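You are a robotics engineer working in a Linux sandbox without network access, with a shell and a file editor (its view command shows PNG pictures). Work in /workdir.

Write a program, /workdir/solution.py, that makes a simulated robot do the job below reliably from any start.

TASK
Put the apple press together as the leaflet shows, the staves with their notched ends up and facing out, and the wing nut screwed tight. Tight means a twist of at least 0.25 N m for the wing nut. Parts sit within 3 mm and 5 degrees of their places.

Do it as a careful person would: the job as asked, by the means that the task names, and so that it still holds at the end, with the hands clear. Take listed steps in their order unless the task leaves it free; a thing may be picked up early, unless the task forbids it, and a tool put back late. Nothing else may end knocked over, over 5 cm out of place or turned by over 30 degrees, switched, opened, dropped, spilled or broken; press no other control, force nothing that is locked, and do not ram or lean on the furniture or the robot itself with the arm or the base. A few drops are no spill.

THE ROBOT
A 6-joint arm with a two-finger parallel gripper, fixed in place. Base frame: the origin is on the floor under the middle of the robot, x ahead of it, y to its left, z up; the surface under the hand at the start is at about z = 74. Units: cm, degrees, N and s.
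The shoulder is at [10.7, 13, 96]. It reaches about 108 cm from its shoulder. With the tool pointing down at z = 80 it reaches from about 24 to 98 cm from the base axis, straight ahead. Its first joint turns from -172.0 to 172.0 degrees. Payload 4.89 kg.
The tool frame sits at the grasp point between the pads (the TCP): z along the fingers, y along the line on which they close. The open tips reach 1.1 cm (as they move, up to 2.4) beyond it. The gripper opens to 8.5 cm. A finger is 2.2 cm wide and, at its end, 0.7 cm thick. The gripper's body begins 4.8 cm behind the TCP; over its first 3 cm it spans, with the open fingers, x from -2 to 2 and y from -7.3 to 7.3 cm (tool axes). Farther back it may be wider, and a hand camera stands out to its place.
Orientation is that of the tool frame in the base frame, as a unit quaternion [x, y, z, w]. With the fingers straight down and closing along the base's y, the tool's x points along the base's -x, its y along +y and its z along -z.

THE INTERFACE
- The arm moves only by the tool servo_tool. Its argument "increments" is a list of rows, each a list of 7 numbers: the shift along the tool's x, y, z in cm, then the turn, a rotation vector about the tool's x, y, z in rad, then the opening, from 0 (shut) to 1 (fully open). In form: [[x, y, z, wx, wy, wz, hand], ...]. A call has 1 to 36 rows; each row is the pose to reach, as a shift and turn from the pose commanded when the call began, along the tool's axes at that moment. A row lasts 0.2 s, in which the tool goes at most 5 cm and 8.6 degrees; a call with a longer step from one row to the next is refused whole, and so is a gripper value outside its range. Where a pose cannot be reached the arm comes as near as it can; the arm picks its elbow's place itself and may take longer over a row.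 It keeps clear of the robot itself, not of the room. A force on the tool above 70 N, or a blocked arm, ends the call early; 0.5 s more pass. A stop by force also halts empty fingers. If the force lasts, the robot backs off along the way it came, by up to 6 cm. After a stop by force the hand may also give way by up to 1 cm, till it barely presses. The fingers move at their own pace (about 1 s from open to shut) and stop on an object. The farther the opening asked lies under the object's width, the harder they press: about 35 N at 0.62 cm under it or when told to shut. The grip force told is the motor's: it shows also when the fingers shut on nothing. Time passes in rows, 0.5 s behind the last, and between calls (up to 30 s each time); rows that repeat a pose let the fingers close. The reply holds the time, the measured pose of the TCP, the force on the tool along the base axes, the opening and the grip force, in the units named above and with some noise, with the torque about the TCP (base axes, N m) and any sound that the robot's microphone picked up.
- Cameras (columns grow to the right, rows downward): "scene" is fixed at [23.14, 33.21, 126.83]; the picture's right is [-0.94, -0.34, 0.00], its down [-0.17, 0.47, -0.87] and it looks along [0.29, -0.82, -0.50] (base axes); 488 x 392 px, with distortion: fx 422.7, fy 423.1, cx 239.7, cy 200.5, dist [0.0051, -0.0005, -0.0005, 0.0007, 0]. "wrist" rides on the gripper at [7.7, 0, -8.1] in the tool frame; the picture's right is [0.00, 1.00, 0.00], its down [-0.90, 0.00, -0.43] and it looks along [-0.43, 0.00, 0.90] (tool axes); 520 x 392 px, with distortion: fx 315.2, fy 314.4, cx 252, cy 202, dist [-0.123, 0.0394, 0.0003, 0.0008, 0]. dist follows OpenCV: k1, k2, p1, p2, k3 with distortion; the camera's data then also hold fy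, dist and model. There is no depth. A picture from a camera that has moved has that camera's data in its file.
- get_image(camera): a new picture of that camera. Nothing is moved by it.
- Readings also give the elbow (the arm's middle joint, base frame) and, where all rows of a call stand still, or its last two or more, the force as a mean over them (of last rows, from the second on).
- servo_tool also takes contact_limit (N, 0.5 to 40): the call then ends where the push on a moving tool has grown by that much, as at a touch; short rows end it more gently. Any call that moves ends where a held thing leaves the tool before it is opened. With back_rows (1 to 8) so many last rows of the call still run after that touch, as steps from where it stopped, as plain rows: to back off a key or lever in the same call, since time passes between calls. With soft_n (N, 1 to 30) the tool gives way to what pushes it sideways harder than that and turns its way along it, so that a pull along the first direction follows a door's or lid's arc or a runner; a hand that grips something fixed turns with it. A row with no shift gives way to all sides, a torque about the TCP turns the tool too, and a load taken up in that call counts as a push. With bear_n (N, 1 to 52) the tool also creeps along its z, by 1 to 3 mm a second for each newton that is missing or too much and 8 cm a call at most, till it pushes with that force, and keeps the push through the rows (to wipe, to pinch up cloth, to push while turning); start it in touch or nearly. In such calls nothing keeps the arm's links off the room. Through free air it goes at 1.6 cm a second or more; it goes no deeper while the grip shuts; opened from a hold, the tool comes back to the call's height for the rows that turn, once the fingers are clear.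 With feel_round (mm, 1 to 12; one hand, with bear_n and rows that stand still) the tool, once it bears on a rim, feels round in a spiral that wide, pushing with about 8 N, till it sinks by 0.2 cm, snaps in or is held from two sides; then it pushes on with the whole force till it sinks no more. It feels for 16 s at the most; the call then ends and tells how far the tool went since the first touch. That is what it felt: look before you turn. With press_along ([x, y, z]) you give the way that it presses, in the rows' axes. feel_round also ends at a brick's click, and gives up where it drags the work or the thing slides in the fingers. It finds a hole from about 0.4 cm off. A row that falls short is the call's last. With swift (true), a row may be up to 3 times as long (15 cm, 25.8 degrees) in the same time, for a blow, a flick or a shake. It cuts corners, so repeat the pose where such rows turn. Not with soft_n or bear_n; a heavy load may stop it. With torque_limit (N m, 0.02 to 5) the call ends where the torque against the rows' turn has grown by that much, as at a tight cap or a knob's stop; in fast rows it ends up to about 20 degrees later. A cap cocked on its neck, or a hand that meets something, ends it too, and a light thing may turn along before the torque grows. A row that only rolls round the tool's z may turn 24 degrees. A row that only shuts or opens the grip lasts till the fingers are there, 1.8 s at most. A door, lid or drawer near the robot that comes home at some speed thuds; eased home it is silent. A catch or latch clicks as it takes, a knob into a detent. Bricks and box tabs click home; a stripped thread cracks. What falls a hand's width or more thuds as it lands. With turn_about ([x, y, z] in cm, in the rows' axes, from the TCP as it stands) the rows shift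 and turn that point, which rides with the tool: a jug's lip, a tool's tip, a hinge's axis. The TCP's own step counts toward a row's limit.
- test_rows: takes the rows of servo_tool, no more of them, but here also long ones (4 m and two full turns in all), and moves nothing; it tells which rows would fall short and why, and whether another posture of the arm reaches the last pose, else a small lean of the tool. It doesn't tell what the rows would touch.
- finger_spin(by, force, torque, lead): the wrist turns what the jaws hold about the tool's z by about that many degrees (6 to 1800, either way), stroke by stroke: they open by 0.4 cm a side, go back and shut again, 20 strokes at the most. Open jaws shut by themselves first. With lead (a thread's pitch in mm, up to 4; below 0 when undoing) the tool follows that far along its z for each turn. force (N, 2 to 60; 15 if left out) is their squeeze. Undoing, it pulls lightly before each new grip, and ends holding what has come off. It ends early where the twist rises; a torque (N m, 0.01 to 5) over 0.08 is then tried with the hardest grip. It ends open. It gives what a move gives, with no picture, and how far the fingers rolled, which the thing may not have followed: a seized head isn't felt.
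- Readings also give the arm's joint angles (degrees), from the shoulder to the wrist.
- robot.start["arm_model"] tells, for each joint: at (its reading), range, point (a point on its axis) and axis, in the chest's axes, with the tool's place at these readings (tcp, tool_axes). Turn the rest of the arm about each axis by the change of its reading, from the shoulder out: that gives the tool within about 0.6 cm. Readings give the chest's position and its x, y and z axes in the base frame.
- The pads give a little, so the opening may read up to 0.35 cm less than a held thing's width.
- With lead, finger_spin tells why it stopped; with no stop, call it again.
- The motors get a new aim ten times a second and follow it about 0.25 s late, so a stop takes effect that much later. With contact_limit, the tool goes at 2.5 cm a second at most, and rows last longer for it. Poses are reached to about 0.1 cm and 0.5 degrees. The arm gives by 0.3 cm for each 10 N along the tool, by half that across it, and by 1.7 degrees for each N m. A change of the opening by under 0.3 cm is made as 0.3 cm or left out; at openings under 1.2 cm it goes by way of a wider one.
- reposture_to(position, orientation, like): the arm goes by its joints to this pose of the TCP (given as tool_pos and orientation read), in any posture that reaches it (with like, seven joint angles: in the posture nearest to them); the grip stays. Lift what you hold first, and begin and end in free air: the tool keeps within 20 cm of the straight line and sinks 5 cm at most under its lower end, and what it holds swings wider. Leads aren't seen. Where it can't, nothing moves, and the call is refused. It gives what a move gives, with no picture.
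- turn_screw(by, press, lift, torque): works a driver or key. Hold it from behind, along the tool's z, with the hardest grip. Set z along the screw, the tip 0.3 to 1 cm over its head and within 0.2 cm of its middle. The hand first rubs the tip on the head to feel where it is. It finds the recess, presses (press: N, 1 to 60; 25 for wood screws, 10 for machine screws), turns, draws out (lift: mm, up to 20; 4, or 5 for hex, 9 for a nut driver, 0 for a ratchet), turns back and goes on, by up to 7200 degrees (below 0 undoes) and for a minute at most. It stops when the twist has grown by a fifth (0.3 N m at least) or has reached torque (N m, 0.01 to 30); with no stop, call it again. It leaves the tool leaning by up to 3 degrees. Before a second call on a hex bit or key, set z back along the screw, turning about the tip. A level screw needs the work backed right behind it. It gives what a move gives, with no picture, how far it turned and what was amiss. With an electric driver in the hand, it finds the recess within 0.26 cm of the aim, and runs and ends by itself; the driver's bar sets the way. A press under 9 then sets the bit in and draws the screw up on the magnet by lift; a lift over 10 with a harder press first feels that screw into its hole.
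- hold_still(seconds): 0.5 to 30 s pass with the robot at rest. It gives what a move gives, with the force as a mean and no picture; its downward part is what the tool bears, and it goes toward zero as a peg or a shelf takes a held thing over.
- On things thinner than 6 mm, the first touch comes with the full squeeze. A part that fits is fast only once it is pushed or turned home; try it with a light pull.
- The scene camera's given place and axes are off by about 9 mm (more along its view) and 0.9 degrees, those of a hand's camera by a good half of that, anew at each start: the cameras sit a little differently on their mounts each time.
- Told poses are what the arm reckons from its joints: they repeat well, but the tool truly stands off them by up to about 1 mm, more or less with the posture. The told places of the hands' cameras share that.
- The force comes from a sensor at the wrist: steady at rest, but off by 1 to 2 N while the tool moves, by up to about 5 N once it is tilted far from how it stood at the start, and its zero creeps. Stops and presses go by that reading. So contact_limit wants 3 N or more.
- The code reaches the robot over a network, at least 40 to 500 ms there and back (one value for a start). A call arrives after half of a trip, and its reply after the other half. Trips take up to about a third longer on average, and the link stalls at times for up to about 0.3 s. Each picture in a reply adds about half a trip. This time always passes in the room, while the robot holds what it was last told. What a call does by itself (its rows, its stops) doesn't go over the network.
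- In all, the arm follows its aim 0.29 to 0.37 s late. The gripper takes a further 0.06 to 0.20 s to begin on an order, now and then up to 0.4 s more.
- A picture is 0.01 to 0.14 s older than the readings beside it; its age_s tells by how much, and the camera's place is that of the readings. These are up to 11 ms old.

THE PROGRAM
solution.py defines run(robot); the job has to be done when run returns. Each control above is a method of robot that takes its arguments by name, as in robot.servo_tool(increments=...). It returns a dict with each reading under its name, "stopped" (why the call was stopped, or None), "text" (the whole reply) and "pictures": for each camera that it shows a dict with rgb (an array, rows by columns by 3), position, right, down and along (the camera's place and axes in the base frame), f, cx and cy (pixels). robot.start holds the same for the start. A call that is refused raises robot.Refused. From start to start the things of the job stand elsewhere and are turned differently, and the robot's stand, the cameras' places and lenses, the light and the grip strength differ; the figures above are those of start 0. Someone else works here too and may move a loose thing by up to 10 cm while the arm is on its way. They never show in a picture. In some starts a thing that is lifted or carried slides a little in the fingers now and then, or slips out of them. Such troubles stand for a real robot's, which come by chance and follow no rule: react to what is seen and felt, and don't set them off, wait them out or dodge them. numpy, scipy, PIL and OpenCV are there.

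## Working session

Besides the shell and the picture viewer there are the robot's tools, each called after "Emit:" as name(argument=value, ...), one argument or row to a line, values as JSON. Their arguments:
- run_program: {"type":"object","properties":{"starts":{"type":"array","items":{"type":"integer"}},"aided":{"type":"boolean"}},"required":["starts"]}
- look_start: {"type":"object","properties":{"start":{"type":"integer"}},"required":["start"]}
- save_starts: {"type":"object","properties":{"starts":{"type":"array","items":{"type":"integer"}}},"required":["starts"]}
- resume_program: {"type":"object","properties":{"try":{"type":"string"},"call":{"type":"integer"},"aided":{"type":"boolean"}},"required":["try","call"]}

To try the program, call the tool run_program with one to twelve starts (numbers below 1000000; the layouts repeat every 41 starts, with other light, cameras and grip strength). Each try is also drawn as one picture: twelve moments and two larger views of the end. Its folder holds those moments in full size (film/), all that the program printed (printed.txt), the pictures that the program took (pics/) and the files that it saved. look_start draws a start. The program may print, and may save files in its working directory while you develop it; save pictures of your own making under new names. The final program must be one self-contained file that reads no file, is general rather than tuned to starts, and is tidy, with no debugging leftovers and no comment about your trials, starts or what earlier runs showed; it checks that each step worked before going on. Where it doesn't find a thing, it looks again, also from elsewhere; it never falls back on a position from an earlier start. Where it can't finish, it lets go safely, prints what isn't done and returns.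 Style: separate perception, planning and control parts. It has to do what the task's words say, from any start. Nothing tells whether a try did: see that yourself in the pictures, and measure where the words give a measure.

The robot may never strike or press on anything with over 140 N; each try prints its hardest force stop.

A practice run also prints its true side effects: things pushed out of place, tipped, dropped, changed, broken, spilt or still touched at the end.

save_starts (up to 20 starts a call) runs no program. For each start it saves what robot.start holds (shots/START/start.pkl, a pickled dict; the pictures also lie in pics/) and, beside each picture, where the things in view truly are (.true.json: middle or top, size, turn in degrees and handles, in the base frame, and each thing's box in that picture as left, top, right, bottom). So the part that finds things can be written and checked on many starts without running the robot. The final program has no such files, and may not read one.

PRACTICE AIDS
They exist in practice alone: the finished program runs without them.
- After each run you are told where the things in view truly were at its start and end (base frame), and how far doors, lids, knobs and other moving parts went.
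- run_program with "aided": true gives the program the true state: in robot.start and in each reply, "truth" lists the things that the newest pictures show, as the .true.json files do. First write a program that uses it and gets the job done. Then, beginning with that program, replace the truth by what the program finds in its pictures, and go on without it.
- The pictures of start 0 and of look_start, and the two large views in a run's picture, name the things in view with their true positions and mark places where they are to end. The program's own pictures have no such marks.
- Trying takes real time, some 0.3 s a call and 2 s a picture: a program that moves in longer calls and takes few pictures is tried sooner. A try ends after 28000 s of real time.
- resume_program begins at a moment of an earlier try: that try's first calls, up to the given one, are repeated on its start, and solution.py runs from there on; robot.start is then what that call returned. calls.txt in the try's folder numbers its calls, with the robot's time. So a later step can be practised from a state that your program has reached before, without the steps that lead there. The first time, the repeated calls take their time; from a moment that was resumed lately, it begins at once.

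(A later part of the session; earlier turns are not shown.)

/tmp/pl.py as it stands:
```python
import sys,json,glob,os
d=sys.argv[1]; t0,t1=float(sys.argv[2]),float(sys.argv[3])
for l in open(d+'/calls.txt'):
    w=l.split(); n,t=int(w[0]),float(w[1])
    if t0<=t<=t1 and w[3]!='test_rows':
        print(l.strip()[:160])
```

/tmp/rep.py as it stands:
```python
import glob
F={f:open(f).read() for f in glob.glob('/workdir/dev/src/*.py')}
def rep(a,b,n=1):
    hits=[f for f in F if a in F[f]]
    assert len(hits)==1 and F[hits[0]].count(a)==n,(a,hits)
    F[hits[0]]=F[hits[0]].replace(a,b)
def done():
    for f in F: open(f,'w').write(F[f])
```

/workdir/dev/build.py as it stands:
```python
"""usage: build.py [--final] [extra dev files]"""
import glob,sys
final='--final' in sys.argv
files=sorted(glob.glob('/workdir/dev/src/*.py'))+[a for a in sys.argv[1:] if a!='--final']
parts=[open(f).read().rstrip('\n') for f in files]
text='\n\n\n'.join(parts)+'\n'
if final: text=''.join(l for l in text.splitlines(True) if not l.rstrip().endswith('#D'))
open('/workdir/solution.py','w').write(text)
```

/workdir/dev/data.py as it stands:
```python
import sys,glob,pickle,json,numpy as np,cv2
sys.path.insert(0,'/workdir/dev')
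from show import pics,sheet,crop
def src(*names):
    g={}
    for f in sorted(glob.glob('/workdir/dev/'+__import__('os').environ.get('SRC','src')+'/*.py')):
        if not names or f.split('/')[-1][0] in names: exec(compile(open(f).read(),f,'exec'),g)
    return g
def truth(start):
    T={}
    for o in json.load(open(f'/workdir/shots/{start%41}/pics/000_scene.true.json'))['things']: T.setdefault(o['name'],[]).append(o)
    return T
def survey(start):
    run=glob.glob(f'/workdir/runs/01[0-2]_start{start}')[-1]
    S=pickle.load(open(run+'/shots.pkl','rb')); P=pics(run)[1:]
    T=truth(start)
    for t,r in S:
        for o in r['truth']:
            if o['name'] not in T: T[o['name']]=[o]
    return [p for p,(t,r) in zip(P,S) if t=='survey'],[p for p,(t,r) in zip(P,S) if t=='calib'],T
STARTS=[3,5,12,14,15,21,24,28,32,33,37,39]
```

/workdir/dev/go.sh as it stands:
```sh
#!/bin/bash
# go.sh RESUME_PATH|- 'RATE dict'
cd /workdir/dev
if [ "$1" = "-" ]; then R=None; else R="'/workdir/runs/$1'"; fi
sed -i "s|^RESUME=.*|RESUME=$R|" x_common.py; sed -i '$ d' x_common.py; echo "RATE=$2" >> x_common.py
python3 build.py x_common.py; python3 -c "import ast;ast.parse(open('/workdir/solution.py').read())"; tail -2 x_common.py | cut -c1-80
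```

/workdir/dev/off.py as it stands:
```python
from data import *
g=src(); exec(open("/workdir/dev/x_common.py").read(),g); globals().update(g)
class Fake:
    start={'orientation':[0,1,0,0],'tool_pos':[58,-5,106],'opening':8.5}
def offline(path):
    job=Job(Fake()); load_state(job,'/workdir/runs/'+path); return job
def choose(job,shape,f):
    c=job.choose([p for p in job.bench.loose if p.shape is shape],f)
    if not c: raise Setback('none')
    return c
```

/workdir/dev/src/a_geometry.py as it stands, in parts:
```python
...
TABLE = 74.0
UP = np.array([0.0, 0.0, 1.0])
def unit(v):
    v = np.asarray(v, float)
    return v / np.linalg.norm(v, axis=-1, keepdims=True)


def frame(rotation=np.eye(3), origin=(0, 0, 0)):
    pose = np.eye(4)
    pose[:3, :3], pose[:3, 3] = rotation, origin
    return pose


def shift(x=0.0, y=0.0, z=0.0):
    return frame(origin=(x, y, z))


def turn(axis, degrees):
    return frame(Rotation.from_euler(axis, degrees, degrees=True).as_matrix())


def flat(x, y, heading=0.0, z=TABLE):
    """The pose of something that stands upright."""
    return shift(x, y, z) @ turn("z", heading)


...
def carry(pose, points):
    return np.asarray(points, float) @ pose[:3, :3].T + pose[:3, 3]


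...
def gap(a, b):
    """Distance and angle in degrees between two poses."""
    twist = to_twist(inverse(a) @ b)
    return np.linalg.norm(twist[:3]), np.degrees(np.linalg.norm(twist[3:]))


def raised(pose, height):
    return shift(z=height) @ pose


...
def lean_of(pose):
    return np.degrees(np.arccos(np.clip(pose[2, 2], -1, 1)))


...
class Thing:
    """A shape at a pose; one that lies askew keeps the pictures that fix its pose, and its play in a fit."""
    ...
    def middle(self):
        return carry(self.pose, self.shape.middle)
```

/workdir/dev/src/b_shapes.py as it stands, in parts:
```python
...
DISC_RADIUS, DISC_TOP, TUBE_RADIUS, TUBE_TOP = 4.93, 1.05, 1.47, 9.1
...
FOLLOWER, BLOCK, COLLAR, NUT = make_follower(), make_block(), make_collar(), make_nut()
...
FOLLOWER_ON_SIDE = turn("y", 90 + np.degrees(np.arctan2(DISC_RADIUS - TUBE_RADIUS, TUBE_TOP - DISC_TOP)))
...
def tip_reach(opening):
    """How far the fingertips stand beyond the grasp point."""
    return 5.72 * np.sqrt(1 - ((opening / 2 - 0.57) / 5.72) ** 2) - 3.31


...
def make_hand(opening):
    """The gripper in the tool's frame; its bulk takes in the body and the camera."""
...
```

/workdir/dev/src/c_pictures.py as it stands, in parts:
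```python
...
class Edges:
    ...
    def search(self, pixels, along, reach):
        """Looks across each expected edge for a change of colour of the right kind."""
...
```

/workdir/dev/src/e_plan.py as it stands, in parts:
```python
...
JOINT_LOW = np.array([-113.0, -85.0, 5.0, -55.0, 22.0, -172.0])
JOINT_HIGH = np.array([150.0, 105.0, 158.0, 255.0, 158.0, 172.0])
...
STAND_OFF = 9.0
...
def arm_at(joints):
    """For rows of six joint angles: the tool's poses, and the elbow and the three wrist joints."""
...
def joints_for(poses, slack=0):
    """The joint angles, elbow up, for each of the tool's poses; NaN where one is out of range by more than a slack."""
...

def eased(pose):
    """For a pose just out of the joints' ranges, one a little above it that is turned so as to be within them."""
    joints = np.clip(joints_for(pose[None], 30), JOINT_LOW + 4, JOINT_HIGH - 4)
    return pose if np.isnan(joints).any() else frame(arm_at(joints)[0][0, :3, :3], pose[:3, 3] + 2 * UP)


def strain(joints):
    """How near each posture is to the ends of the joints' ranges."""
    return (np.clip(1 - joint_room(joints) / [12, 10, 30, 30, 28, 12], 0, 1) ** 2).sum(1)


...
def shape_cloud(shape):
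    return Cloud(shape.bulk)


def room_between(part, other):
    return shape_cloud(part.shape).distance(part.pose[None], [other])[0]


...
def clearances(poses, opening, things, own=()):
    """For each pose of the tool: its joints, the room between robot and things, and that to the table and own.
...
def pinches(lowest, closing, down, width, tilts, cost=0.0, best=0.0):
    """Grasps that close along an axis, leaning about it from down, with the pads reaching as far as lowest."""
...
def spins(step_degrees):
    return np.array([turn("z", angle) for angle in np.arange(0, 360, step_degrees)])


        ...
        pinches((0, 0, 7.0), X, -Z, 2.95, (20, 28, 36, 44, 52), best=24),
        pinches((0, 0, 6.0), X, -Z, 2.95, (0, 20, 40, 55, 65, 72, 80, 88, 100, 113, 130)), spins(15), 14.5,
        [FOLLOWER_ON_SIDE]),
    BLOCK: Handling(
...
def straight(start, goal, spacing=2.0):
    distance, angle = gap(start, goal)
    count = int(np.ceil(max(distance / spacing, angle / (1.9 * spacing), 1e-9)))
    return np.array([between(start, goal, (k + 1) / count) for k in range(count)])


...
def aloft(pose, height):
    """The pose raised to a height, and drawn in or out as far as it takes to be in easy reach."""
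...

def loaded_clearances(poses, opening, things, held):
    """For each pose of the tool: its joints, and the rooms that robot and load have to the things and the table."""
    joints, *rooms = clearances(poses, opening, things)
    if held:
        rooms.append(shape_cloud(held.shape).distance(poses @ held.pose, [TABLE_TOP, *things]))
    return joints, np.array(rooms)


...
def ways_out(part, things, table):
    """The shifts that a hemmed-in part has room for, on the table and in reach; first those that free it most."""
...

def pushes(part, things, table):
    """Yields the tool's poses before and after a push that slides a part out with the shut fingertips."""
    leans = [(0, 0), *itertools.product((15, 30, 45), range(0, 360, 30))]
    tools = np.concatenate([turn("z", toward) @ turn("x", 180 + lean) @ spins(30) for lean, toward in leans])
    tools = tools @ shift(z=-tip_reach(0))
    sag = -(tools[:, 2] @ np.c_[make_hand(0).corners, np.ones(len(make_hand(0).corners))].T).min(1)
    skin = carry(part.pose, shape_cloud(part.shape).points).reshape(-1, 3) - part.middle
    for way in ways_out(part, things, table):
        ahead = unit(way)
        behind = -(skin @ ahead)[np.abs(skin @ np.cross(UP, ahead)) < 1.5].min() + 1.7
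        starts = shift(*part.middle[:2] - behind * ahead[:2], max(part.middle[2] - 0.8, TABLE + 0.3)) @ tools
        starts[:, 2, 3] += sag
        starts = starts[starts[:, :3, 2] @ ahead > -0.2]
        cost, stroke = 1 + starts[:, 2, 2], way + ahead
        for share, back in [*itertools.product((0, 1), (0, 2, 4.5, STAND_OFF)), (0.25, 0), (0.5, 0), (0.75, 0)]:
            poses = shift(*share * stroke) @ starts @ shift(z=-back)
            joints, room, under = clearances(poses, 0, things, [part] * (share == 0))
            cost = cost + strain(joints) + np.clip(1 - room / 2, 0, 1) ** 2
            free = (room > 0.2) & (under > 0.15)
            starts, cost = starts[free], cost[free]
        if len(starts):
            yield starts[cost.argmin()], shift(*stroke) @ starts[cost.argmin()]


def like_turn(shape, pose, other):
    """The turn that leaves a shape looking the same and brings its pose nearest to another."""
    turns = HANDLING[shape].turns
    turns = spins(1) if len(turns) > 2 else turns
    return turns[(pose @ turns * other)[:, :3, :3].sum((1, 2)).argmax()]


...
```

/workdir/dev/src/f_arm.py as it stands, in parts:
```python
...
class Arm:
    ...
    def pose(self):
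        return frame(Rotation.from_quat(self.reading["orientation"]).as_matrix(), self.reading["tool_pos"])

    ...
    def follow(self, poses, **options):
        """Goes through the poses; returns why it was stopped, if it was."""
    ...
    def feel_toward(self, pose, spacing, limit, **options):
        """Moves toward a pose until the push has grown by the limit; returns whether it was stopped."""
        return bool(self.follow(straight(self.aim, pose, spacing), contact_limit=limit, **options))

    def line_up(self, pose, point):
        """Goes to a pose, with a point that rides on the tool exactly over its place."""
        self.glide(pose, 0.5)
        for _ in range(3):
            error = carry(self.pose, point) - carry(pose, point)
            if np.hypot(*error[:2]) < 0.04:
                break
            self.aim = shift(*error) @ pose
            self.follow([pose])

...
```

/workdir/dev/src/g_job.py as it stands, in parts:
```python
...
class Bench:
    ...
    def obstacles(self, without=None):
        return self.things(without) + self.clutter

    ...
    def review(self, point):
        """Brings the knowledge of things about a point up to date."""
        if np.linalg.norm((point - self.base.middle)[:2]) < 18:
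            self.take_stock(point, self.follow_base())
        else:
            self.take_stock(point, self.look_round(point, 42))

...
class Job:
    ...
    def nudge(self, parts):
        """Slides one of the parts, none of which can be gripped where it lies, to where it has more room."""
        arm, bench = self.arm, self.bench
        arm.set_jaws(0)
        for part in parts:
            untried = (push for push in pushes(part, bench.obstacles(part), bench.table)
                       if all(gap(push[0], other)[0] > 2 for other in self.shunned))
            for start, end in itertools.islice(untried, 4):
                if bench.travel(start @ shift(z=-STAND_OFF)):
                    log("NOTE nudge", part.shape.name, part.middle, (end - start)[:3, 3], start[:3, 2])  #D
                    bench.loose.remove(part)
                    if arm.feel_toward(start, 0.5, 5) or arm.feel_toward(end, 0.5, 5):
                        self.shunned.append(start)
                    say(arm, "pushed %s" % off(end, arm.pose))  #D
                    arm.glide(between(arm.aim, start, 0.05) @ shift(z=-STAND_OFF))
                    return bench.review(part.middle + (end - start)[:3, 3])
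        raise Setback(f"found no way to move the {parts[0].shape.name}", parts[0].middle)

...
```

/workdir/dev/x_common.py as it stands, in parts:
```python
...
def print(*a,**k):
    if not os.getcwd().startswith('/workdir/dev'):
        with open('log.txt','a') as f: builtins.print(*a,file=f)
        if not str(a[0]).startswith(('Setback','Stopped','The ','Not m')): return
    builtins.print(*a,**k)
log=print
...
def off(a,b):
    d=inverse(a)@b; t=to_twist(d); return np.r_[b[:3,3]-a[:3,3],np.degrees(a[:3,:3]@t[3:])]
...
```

View /workdir/runs/077_start67/film.png

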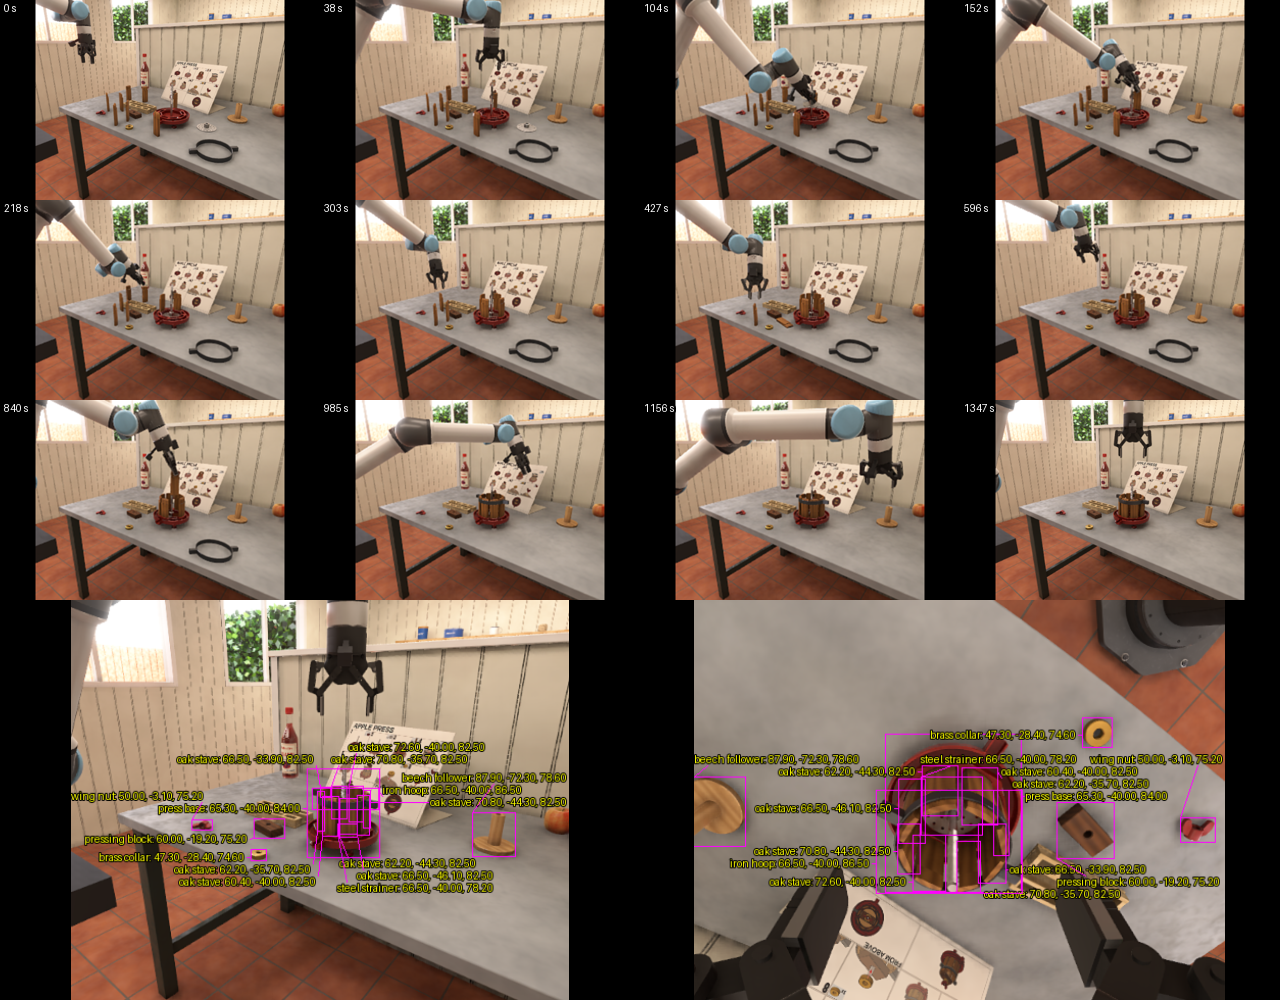

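```bash
cd /workdir/dev; python3 - <<'E'
exec(open('/tmp/rep.py').read())
s=F['/workdir/dev/src/e_plan.py']
a=s.index('def eased('); b=s.index('def strain(')
rep(s[a:b],'')
rep('''def loaded_clearances(''','''def eased(pose):
    """For a pose just out of the joints' ranges, one a little above it that is within them, if there is one."""
    joints = np.clip(joints_for(pose[None], 30), JOINT_LOW + 4, JOINT_HIGH - 4)
    turned_back = pose if np.isnan(joints).any() else frame(arm_at(joints)[0][0, :3, :3], pose[:3, 3])
    found = [aloft(start, pose[2, 3] + 1.5) for start in (pose, turned_back)]
    return min((other for other in found if other is not None), key=lambda other: gap(pose, other)[0], default=pose)


def loaded_clearances(''')
done()
E
cat > t71.py <<'E'
from off import *
job=offline('077_start67/state_463.pkl'); b=job.bench
P=arm_at(np.array([[-47.,88.52,3.88,136.14,84.95,-5.18]]))[0][0]; e=eased(P); print(off(P,e),joints_for(e[None]))
P2=shift(0.3,-0.3,0)@P; e=eased(P2); print(joints_for(P2[None],30),off(P2,e),joints_for(e[None]))
for q in ([10,40,90,140,161,20],[10,40,90,258,100,20],[10,40,90,140,19,20],[10,40,90,140,90,175]):
    P=arm_at(np.array([q],float))[0][0]; e=eased(P); print(q,off(P,e),joints_for(e[None]))
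f=[p for p in b.loose if p.shape is FOLLOWER][0]; f.pose=flat(87.69,-72.38)
for low in (6,7,7.6):
  for tilt in (44,52,60,66,72,80):
    G=pinches((0,0,low),X,-Z,2.95,(tilt,))
    for back in (0,0.6,1.0):
        T=np.array([f.pose@s@g_.pose@shift(z=-back) for g_ in G for s in spins(5)])
        j,room,under=clearances(T,5.3,b.obstacles(f),[f]); ok=~np.isnan(j[:,0])
        if ok.any(): print(low,tilt,back,ok.sum(),room[ok].max().round(2),j[ok,2].max().round(1))
E
python3 t71.py; grep -n "def resting" -A8 src/d_find.py
```

```text
[-0.78  0.62  1.5   0.   -0.    0.  ] [[-47.09  80.47  18.45 142.65  84.88  -5.25]]
[[nan nan nan nan nan nan]] [-0.78  0.62  1.5   0.   -0.    0.  ] [[-47.08  82.49  14.23 140.46  84.89  -5.24]]
[10, 40, 90, 140, 161, 20] [0.   0.   1.5  6.79 1.2  1.22] [[  9.03  36.13  90.   138.08 153.81  17.83]]
[10, 40, 90, 258, 100, 20] [ 0.    0.    1.5  -1.22  6.89 -0.  ] [[ 10.    34.49  94.13 249.62 100.    20.  ]]
[10, 40, 90, 140, 19, 20] [ 0.    0.    1.5  -6.79 -1.2  -1.22] [[ 10.97  36.62  89.11 137.68  26.18  22.16]]
[10, 40, 90, 140, 90, 175] [ 0.    0.    1.5  -1.2  -0.21  6.89] [[ 10.    38.72  89.58 138.31  90.   168.  ]]
6 52 1.0 6 2.24 10.5
6 60 0.6 7 2.27 12.8
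6 60 1.0 9 3.62 16.9
6 66 0.6 3 0.83 11.2
6 66 1.0 6 1.61 15.9
6 72 1.0 3 -1.51 9.1
7 52 1.0 6 2.24 11.5
7 60 0.6 7 2.27 14.2
7 60 1.0 10 3.62 17.9
7 66 0.6 6 2.4 13.3
7 66 1.0 8 2.71 17.4
7 72 1.0 3 -0.51 12.0
7.6 52 0.6 1 -0.17 6.0
7.6 52 1.0 7 2.24 12.0
7.6 60 0 1 -0.26 6.6
7.6 60 0.6 7 2.27 14.9
7.6 60 1.0 10 3.62 18.5
7.6 66 0.6 6 2.4 14.3
7.6 66 1.0 9 3.31 18.2
7.6 72 0.6 1 -0.53 7.0
7.6 72 1.0 5 0.13 13.4
16:def resting(shape, tilt=np.eye(4)):
17-    """The shape, tilted so, on the table with its middle over the origin."""
18-    middle, lowest = carry(tilt, shape.middle), carry(tilt, shape.corners)[:, 2].min()
19-    return shift(-middle[0], -middle[1], TABLE - lowest) @ tilt
20-
21-
22-class Volume:
23-    """A grid over a stretch of the table, and where each of its points lies in some pictures."""
24-
```

```bash
cd /workdir/dev; python3 - <<'E'
exec(open('/tmp/rep.py').read())
rep('''        pinches((0, 0, 6.0), X, -Z, 2.95, (0, 20, 40, 55, 65, 72, 80, 88, 100, 113, 130)), spins(15), 14.5,
        [FOLLOWER_ON_SIDE]),''','''        pinches((0, 0, 6.0), X, -Z, 2.95, (0, 20, 40, 55, 65, 72, 80, 88, 100, 113, 130))
        + pinches((0, -0.65, 7.2), X, -Z, 2.95, (54, 60, 66), 1.0), spins(15), 14.5, [FOLLOWER_ON_SIDE]),''')
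done()
E
cat > t71.py <<'E'
from off import *
job=offline('077_start67/state_463.pkl'); b=job.bench
f=[p for p in b.loose if p.shape is FOLLOWER][0]; f.pose=flat(87.69,-72.38)
for y in (0,-0.65): G=pinches((0,y,7.2),X,-Z,2.95,(60,))[0]; print(carry(G.pose,(0,0,tip_reach(2.95))),G.pose[:3,2])
part,move=choose(job,FOLLOWER,True); print(move.target[:3,3])
import re
for d in sorted(glob.glob('/workdir/runs/0[2-7]*')):
    f=d+'/log.txt' if os.path.exists(d+'/log.txt') else d+'/printed.txt'
    if not os.path.exists(f): continue
    L=open(f).read().splitlines(); vec=lambda s:np.array(re.search(r'\[(.*?)\]',s).group(1).split(),float)
    for i,l in enumerate(L):
        m=re.search('Setback: the (.*) is not where it was',l)
        if m and m[1]!='base':
            a=[vec(x) for x in L[:i] if x.startswith(m[1]+' [')]; c=[vec(x) for x in L[i:i+12] if x.startswith('  hunt '+m[1])]
            if a and c and abs(a[-1][2]-c[0][2])<0.3:
                r=[np.hypot(p[0]-6,p[1]) for p in (a[-1],c[0])]; D=np.linalg.norm(a[-1]-c[0])
                if D>1: print('%s %.1f r%.0f>%.0f'%(m[1][:4],D,*r),end='; ')
E
python3 t71.py
```

```text
[ 0.   -1.04  8.15] [-0.   -0.87 -0.5 ]
[ 0.   -1.69  8.15] [-0.   -0.87 -0.5 ]
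NOTE cut off followerTraceback (most recent call last):
  File "/workdir/dev/t71.py", line 5, in <module>
    part,move=choose(job,FOLLOWER,True); print(move.target[:3,3])
              ~~~~~~^^^^^^^^^^^^^^^^^^^
  File "/workdir/dev/off.py", line 9, in choose
    if not c: raise Setback('none')
              ^^^^^^^^^^^^^^^^^^^^^
Setback: none
```

```bash
cd /workdir/dev; sed -i 's/pinches((0, -0.65, 7.2), X/pinches((0, 0.65, 7.0), X/' src/e_plan.py; python3 t71.py
```

```text
[ 0.   -1.04  8.15] [-0.   -0.87 -0.5 ]
[ 0.   -1.69  8.15] [-0.   -0.87 -0.5 ]
follower [ 87.69 -72.38  78.55] cost 11.2 False lean 54
[ 67. -60.  74.]
foll 5.6 r102>97; stra 6.0 r85>81; bloc 9.4 r55>51; bloc 9.0 r53>55; hoop 9.1 r80>73; foll 7.1 r93>91; stra 5.1 r81>85; stra 8.6 r78>73; stra 6.4 r85>89; foll 7.3 r94>97; foll 6.4 r100>94; stra 8.6 r83>80; stra 24.3 r59>78; stra 24.3 r59>78; stra 9.2 r73>82; wing 7.5 r80>87; stra 5.6 r79>75; coll 6.8 r42>39; hoop 6.4 r77>73; foll 7.0 r80>87; foll 5.8 r107>109; bloc 7.1 r53>59; 
```

```bash
cd /workdir/dev; ./go.sh 077_start67/state_463.pkl '{}'; python3 /tmp/pl.py ../runs/077_start67 950 980
```

```text
    if rng.random()<RATE.get(a.load.shape.name,RATE['*']): FUSE[:]=int(rng.integ
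RATE={}
490 951.5 s servo_tool
491 951.7 s get_image
492 954.8 s servo_tool
493 954.9 s get_image
494 956.5 s servo_tool
496 960.2 s servo_tool
497 960.4 s get_image
499 964.7 s servo_tool
500 964.9 s get_image
502 968.5 s servo_tool
503 968.7 s get_image
505 971.0 s servo_tool
506 971.1 s get_image
507 978.5 s servo_tool
```

Emit:
resume_program(
  try="077_start67",
  call=505,
  aided=true,
)

```text
start 67: the program ran to its end; ended at 1427 s after 268 calls; force stops 0; side effects: none; picture: runs/078_start67/film.png
truly, at the start (base frame, cm): press base middle [65.3, -40.0, 84.0], turned -90.0 degrees; oak stave middle [61.8, -7.4, 79.5], turned 66.0 degrees; oak stave middle [53.5, -20.9, 79.5], turned -143.0 degrees; oak stave middle [56.7, -0.8, 79.5], turned 55.0 degrees; oak stave middle [49.8, -43.0, 79.5], turned -112.0 degrees; oak stave middle [46.3, -20.1, 79.5], turned 40.0 degrees; oak stave middle [78.2, 3.2, 79.5], turned 0.0 degrees; oak stave middle [81.7, -32.8, 79.5], turned -169.0 degrees; oak stave middle [83.2, -7.5, 79.5], turned -15.0 degrees; steel strainer middle [70.7, -57.9, 75.2], turned -175.0 degrees; iron hoop middle [52.5, -68.6, 74.9], turned 133.0 degrees; beech follower middle [90.0, -67.0, 78.6], turned 61.0 degrees; pressing block middle [60.0, -19.2, 75.2], turned -102.0 degrees; brass collar middle [47.3, -28.4, 74.6], turned 51.0 degrees; wing nut middle [50.0, -3.1, 75.2], turned -64.0 degrees; stave holder middle [71.0, -13.0, 75.3], turned -90.0 degrees
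truly, at the end (base frame, cm): press base middle [65.3, -40.0, 84.0], turned -90.0 degrees; oak stave middle [70.8, -35.7, 82.5], turned 135.0 degrees; oak stave middle [62.2, -44.3, 82.5], turned -45.0 degrees; oak stave middle [72.6, -40.0, 82.5], turned 91.0 degrees; oak stave middle [66.5, -33.9, 82.5], turned -180.0 degrees; oak stave middle [62.2, -35.7, 82.5], turned -135.0 degrees; oak stave middle [66.5, -46.1, 82.5], turned 0.0 degrees; oak stave middle [70.8, -44.3, 82.5], turned 45.0 degrees; oak stave middle [60.4, -40.0, 82.5], turned -90.0 degrees; steel strainer middle [66.5, -40.0, 78.2], turned 165.0 degrees; iron hoop middle [66.5, -40.0, 86.5], turned -90.0 degrees; beech follower middle [88.2, -72.6, 78.6], turned 62.0 degrees; pressing block middle [60.0, -19.2, 75.2], turned -102.0 degrees; brass collar middle [47.3, -28.4, 74.6], turned 51.0 degrees; wing nut middle [50.0, -3.1, 75.2], turned -64.0 degrees
Setback: the follower is not where it was
Setback: the follower slipped out of the fingers
Setback: found no way to move the follower
Setback: found no way to move the follower
Setback: found no way to move the follower
Setback: found no way to move the follower
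Setback: found no way to move the follower
Setback: found no way to move the follower
Setback: found no way to move the follower
Setback: found no way to move the follower
Setback: found no way to move the follower
Setback: found no way to move the follower
Setback: found no way to move the follower
Setback: found no way to move the follower
Setback: found no way to move the follower
Setback: found no way to move the follower
Setback: found no way to move the follower
Setback: found no way to move the follower
Setback: found no way to move the follower
Setback: found no way to move the follower
Stopped: the follower could not be mounted
Traceback (most recent call last):
  File "solution.py", line 2483, in run
    stage()
    ~~~~~^^
  File "solution.py", line 2457, in assemble
    raise Setback(f"the {shape.name} could not be mounted")
<run_path>.Setback: the follower could not be mounted
Not mounted: follower, block, collar, wing nut.
```

```bash
cd /workdir; python3 dev/rep2.py 078 | cut -c1-500
```

```text
== 078_start67
 [463@971] the follower is not where it was {follow 1.31 z78.5 d0,0,1.0} 0.23 <follow H10.8/60> [463@1011] the follower OUT {follow 1.31 z78.5 d0,0,1.0} 0.23
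 NOTE cut off follower
 [463@1014] found no way to move the follower.................
 Stopped: the follower could not be mounted
 Not mounted: follower, block, collar, wing nut.
```

```bash
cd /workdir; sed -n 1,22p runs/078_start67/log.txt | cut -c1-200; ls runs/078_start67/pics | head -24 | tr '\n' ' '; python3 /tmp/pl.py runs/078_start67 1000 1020
```

```text
resumed /workdir/runs/077_start67/state_463.pkl
STATE 463 t 971.0
follower [ 89.81 -67.04  78.55] cost 3.7 True lean 44
  confirm 0.03 [ 0.42 -0.19  0.    0.    0.    0.13]
Setback: the follower is not where it was
   at [ 84.43 -62.5   89.95] t 977.6  [-0.7, 1.0, 0.8] 5.39 
  hunt follower 1.31 [ 87.7  -72.4   78.55] down [-0. -0.  1.]  0.99 0.98 0.45
  found follower off 0.23
follower [ 87.7  -72.4   78.55] cost 10.8 False lean 60
  confirm 0.87 [ 0.05 -0.03  0.   -0.   -0.    2.48]
  confirm 0.72 [ 0.02 -0.01  0.   -0.   -0.01  0.36]
   shut t 1011.1  [-0.8, 1.4, 0.8] 2.97 
Setback: the follower slipped out of the fingers
   at [ 77.47 -69.09  86.32] t 1014.3 stopped in row 5: the held thing left the tool; the commanded pose is now the measured one [-0.3, 0.6, 1.0] 0.0 
  hunt follower 1.31 [ 87.98 -72.64  78.55] down [-0.  0.  1.]  0.98 0.98 0.45
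  found follower off 0.23
NOTE cut off follower
Setback: found no way to move the follower
   at [ 64.62 -56.05 101.62] t 1038.3  [-1.0, 1.3, 0.5] 0.0 
    support follower 0.99 of 543
Setback: found no way to move the follower
   at [ 73.16 -59.5  101.65] t 1060.2  [-0.9, 1.2, 1.0] 0.0 
559_wrist.json 559_wrist.png 563_wrist.json 563_wrist.png 567_wrist.json 567_wrist.png 570_wrist.json 570_wrist.png 573_wrist.json 573_wrist.png 576_wrist.json 576_wrist.png 578_wrist.json 578_wrist.png 587_wrist.json 587_wrist.png 590_wrist.json 590_wrist.png 593_wrist.json 593_wrist.png 596_wrist.json 596_wrist.png 601_wrist.json 601_wrist.png 523 1002.9 s servo_tool
524 1003.0 s get_image
525 1006.1 s servo_tool
526 1006.3 s get_image
527 1009.3 s servo_tool
528 1011.1 s servo_tool
529 1012.3 s servo_tool
532 1014.3 s servo_tool
534 1019.5 s servo_tool
535 1019.7 s get_image
```

```bash
cd /workdir/dev; python3 - <<'E'
exec(open('/tmp/rep.py').read())
rep('''        pinches((0, 0, 6.0), X, -Z, 2.95, (0, 20, 40, 55, 65, 72, 80, 88, 100, 113, 130))
        + pinches((0, 0.65, 7.0), X, -Z, 2.95, (54, 60, 66), 1.0), spins(15), 14.5, [FOLLOWER_ON_SIDE]),''','''        pinches((0, 0, 6.0), X, -Z, 2.95, (0, 20, 40, 55, 65, 72, 80, 88, 100, 113, 130)), spins(15), 14.5,
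        [FOLLOWER_ON_SIDE]),''')
s=F['/workdir/dev/src/e_plan.py']
a=s.index('def pushes('); b=s.index('def like_turn(')
rep(s[a:b],'''def draggable(part):
    """Whether a part is slid by pressing on its disc, which is nearer than its far side, and not by a push."""
    return part.shape is FOLLOWER and lean_of(part.pose) < 5


def pushes(part, things, table):
    """Yields the tool's poses before and after a stroke that slides a part out with the shut fingertips."""
    leans = [(0, 0), *itertools.product((15, 30, 45, 58), range(0, 360, 15))]
    tools = np.concatenate([turn("z", toward) @ turn("x", 180 + lean) @ spins(30) for lean, toward in leans])
    tools = tools @ shift(z=-tip_reach(0))
    sag = -(tools[:, 2] @ np.c_[make_hand(0).corners, np.ones(len(make_hand(0).corners))].T).min(1)
    skin = carry(part.pose, shape_cloud(part.shape).points).reshape(-1, 3) - part.middle
    for way in ways_out(part, things, table):
        ahead = unit(way)
        if draggable(part):
            behind, height, stroke, least = 1.6 - DISC_RADIUS, TABLE + DISC_TOP + 0.4, way, -1
        else:
            behind = -(skin @ ahead)[np.abs(skin @ np.cross(UP, ahead)) < 1.5].min() + 1.7
            height, stroke, least = max(part.middle[2] - 0.8, TABLE + 0.3), way + ahead, -0.2
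        starts = shift(*part.middle[:2] - behind * ahead[:2], height) @ tools
        starts[:, 2, 3] += sag
        starts = starts[starts[:, :3, 2] @ ahead > least]
        cost = 1 + starts[:, 2, 2]
        for share, back in [*itertools.product((0, 1), (0, 2, 4.5, STAND_OFF)), (0.25, 0), (0.5, 0), (0.75, 0)]:
            poses = shift(*share * stroke) @ starts @ shift(z=-back)
            joints, room, under = clearances(poses, 0, things, [part] * (share == 0))
            cost = cost + strain(joints) + np.clip(1 - room / 2, 0, 1) ** 2
            free = (room > 0.2) & (under > 0.15)
            starts, cost = starts[free], cost[free]
        if len(starts):
            yield starts[cost.argmin()], shift(*stroke) @ starts[cost.argmin()]


''')
rep('''    def line_up(self''','''    def drag(self, way):
        """Presses down on what lies just under the fingertips and draws it along; returns whether it was stopped."""
        self.feel_toward(raised(self.aim, -1.0), 0.2, 6)
        down = [float(share) for share in -self.aim[2, :3]]
        return bool(self.follow(straight(self.aim, shift(*way) @ self.aim, 0.5), bear_n=10, press_along=down))

    def line_up(self''')
rep('''                    if arm.feel_toward(start, 0.5, 5) or arm.feel_toward(end, 0.5, 5):
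                        self.shunned.append(start)
''','''                    way, met = (end - start)[:3, 3], arm.feel_toward(start, 0.5, 5)
                    if met or (arm.drag(way) if draggable(part) else arm.feel_toward(end, 0.5, 5)):
                        self.shunned.append(start)
''')
rep('return bench.review(part.middle + (end - start)[:3, 3])','return bench.review(part.middle + way)')
done()
E
cat > t71.py <<'E'
from off import *
job=offline('077_start67/state_463.pkl'); b=job.bench
f=[p for p in b.loose if p.shape is FOLLOWER][0]
u=unit([81.69,-72.38,0])
for d in (0,1,2,3,4,5):
    f.pose=shift(*d*u)@flat(87.69,-72.38); t=time.time()
    p=next(pushes(f,b.obstacles(f),b.table),None)
    print(d,None if p is None else (p[0][:3,3],(p[1]-p[0])[:3,3],p[0][:3,2],joints_for(p[0][None]),room_between(Thing(make_hand(0),p[0]),f)),'%.1fs'%(time.time()-t))
E
python3 t71.py; ./go.sh 077_start67/state_463.pkl '{}'
```

```text
0 (array([ 83.38, -69.5 ,  78.61]), array([-7.07,  7.07,  0.  ]), array([ 0.82, -0.22, -0.53]), array([[-57.05,  86.5 ,  25.7 , 162.11,  55.39, -25.55]]), np.float64(1.0174508170271561)) 2.8s
1 (array([ 84.13, -70.17,  78.61]), array([-7.07,  7.07,  0.  ]), array([ 0.82, -0.22, -0.53]), array([[-56.87,  89.94,  18.29, 158.23,  55.52, -25.41]]), np.float64(1.0174508170271561)) 2.1s
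2 (array([ 84.55, -71.03,  78.61]), array([-8.66,  5.  ,  0.  ]), array([ 0.73, -0.42, -0.53]), array([[-53.96,  88.87,  21.51, 166.02,  69.86, -13.25]]), np.float64(1.277088809343481)) 1.8s
3 (array([ 85.3 , -71.69,  78.61]), array([-8.66,  5.  ,  0.  ]), array([ 0.73, -0.42, -0.53]), array([[-53.81,  93.42,  11.79, 160.88,  69.98, -13.16]]), np.float64(1.277088809343481)) 1.3s
4 None 1.0s
5 None 0.7s
    if rng.random()<RATE.get(a.load.shape.name,RATE['*']): FUSE[:]=int(rng.integ
RATE={}
```

```bash
cd /workdir; ls; ls dev; wc -l dev/src/*; cat dev/go.sh
```

```text
dev
pics
runs
shots
solution.py
start0
v
0000_held.jpg
build.py
data.py
final_1.py
final_2.py
final_3.py
final_4.py
geo.py
go.sh
judge.py
lib0.py
off.py
p50.py
rep.py
rep2.py
sheet.py
show.py
src
src_v1
src_v2
src_v3
src_v4
src_v5
src_v6
src_v7
src_v8
src_v9
survey_run.py
t10.py
t11.py
t12.py
t13.py
t14.py
t15.py
t16.py
t17.py
t18.py
t19.py
t2.py
t20.py
t21.py
t22.py
t23.py
t24.py
t25.py
t26.py
t27.py
t28.py
t29.py
t3.py
t30.py
t31.py
t32.py
t33.py
t34.py
t35.py
t36.py
t37.py
t4.py
t40.py
t41.py
t42.py
t43.py
t44.py
t45.py
t46.py
t47.py
t48.py
t49.py
t5.py
t50.py
t51.py
t52.py
t53.py
t54.py
t55.py
t56.py
t57.py
t58.py
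t59.py
t6.py
t60.py
t61.py
t62.py
t63.py
t64.py
t65.py
t7.py
t70.py
t71.py
t8.py
t9.py
t_base.py
t_dims.py
tab.py
vis.py
x1.py
x2.py
x3.py
x_common.py
x_end.py
x_probe.py
   243 dev/src/a_geometry.py
   189 dev/src/b_shapes.py
   286 dev/src/c_pictures.py
   375 dev/src/d_find.py
   654 dev/src/e_plan.py
   124 dev/src/f_arm.py
   622 dev/src/g_job.py
  2493 total
#!/bin/bash
# go.sh RESUME_PATH|- 'RATE dict'
cd /workdir/dev
if [ "$1" = "-" ]; then R=None; else R="'/workdir/runs/$1'"; fi
sed -i "s|^RESUME=.*|RESUME=$R|" x_common.py; sed -i '$ d' x_common.py; echo "RATE=$2" >> x_common.py
python3 build.py x_common.py; python3 -c "import ast;ast.parse(open('/workdir/solution.py').read())"; tail -2 x_common.py | cut -c1-80
```

```bash
cd /workdir; cat dev/src/f_arm*
```

```text
# =============================================================================
# Control: moving the arm and working the gripper
# =============================================================================


class Setback(Exception):
    """A step did not come off and may be tried again; where is the point about which to look first."""

    def __init__(self, reason, where=None):
        super().__init__(reason)
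        self.where = where


class Lost(Setback):
    """The part whose turn it is has not been seen anywhere."""


class Arm:
    """The robot's arm.

    All rows count from the pose last commanded, which is not told; aim is the estimate of it.
    After a touch it is known only roughly, and each move through free air then improves it.
    """

    def __init__(self, robot):
        self.robot, self.reading, self.eye = robot, robot.start, Eye()
        self.aim, self.jaws, self.samples, self.load = self.pose, WIDEST, 1, None

    @property
    def pose(self):
        return frame(Rotation.from_quat(self.reading["orientation"]).as_matrix(), self.reading["tool_pos"])

    @property
    def opening(self):
        return self.reading["opening"]

    def rows(self, poses):
        """The poses as rows of the servo; turns run on smoothly past half a circle."""
        rows, last = [], np.zeros(3)
        for pose in poses:
            twist = to_twist(inverse(self.aim) @ pose)
            other_way = twist[3:] * (1 - 2 * np.pi / max(np.linalg.norm(twist[3:]), 1e-9))
            last = min(twist[3:], other_way, key=lambda turning: np.linalg.norm(turning - last))
            rows.append([*map(float, twist[:3]), *map(float, last), self.jaws / WIDEST])
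        return rows

    def follow(self, poses, **options):
        """Goes through the poses; returns why it was stopped, if it was."""
        for first in range(0, len(poses), 20):
            batch = poses[first:first + 20]
            try:
                self.reading = self.robot.servo_tool(increments=self.rows(batch), **options)
            except self.robot.Refused as refusal:
                raise Setback(f"a move was refused: {refusal}") from refusal
            stopped, self.aim = self.reading["stopped"], batch[-1]
            if stopped or "bear_n" in options or "soft_n" in options:
                self.aim, self.samples = self.pose, 0
            self.mind_load()
            if stopped:
                return stopped
        return None

    def mind_load(self):
        if self.load and self.opening < max(0.4 * self.load.width, self.jaws + 0.2):
            load, self.load = self.load, None
            raise Setback(f"the {load.shape.name} slipped out of the fingers", carry(self.pose, load.middle))

    def fly(self, poses):
        """Goes through the poses in free air."""
        stopped = self.follow(poses)
        if stopped or gap(self.pose, poses[-1])[0] > 1.5:
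            self.aim, self.samples = self.pose, 0
            self.rest()
            raise Setback(stopped or "the arm fell short of its way", self.pose[:3, 3])
        self.samples = min(self.samples + 1, 6)
        self.aim = between(self.aim, self.pose, 1 / self.samples)

    def can_follow(self, poses):
        picked = np.unique(np.linspace(0, len(poses) - 1, 30).astype(int))
        try:
            return "would fall short" not in self.robot.test_rows(increments=self.rows(poses[picked]))
        except self.robot.Refused:
            return False

    def glide(self, pose, spacing=2.0):
        self.fly(straight(self.aim, pose, spacing))

    def feel_toward(self, pose, spacing, limit, **options):
        """Moves toward a pose until the push has grown by the limit; returns whether it was stopped."""
        return bool(self.follow(straight(self.aim, pose, spacing), contact_limit=limit, **options))

    def drag(self, way):
        """Presses down on what lies just under the fingertips and draws it along; returns whether it was stopped."""
        self.feel_toward(raised(self.aim, -1.0), 0.2, 6)
        down = [float(share) for share in -self.aim[2, :3]]
        return bool(self.follow(straight(self.aim, shift(*way) @ self.aim, 0.5), bear_n=10, press_along=down))

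    def line_up(self, pose, point):
        """Goes to a pose, with a point that rides on the tool exactly over its place."""
        self.glide(pose, 0.5)
        for _ in range(3):
            error = carry(self.pose, point) - carry(pose, point)
            if np.hypot(*error[:2]) < 0.04:
                break
            self.aim = shift(*error) @ pose
            self.follow([pose])

    def roll(self, degrees, **options):
        """Turns about the tool's own axis."""
        angles = np.linspace(0, degrees, int(abs(degrees) / 20) + 2)[1:]
        return self.follow([self.aim @ turn("z", angle) for angle in angles], **options)

    def set_jaws(self, opening):
        self.jaws = float(np.clip(opening, 0, WIDEST))
        return self.follow([self.aim] * 2)

    def rest(self):
        self.reading = self.robot.hold_still(seconds=1.0)
        self.mind_load()

    def picture(self):
        Picture.time = self.reading["t"]  #D
        data = self.robot.get_image(camera="wrist")["pictures"]["wrist"]
        return Picture(data, self.eye, self.pose, self.opening, self.load)
```

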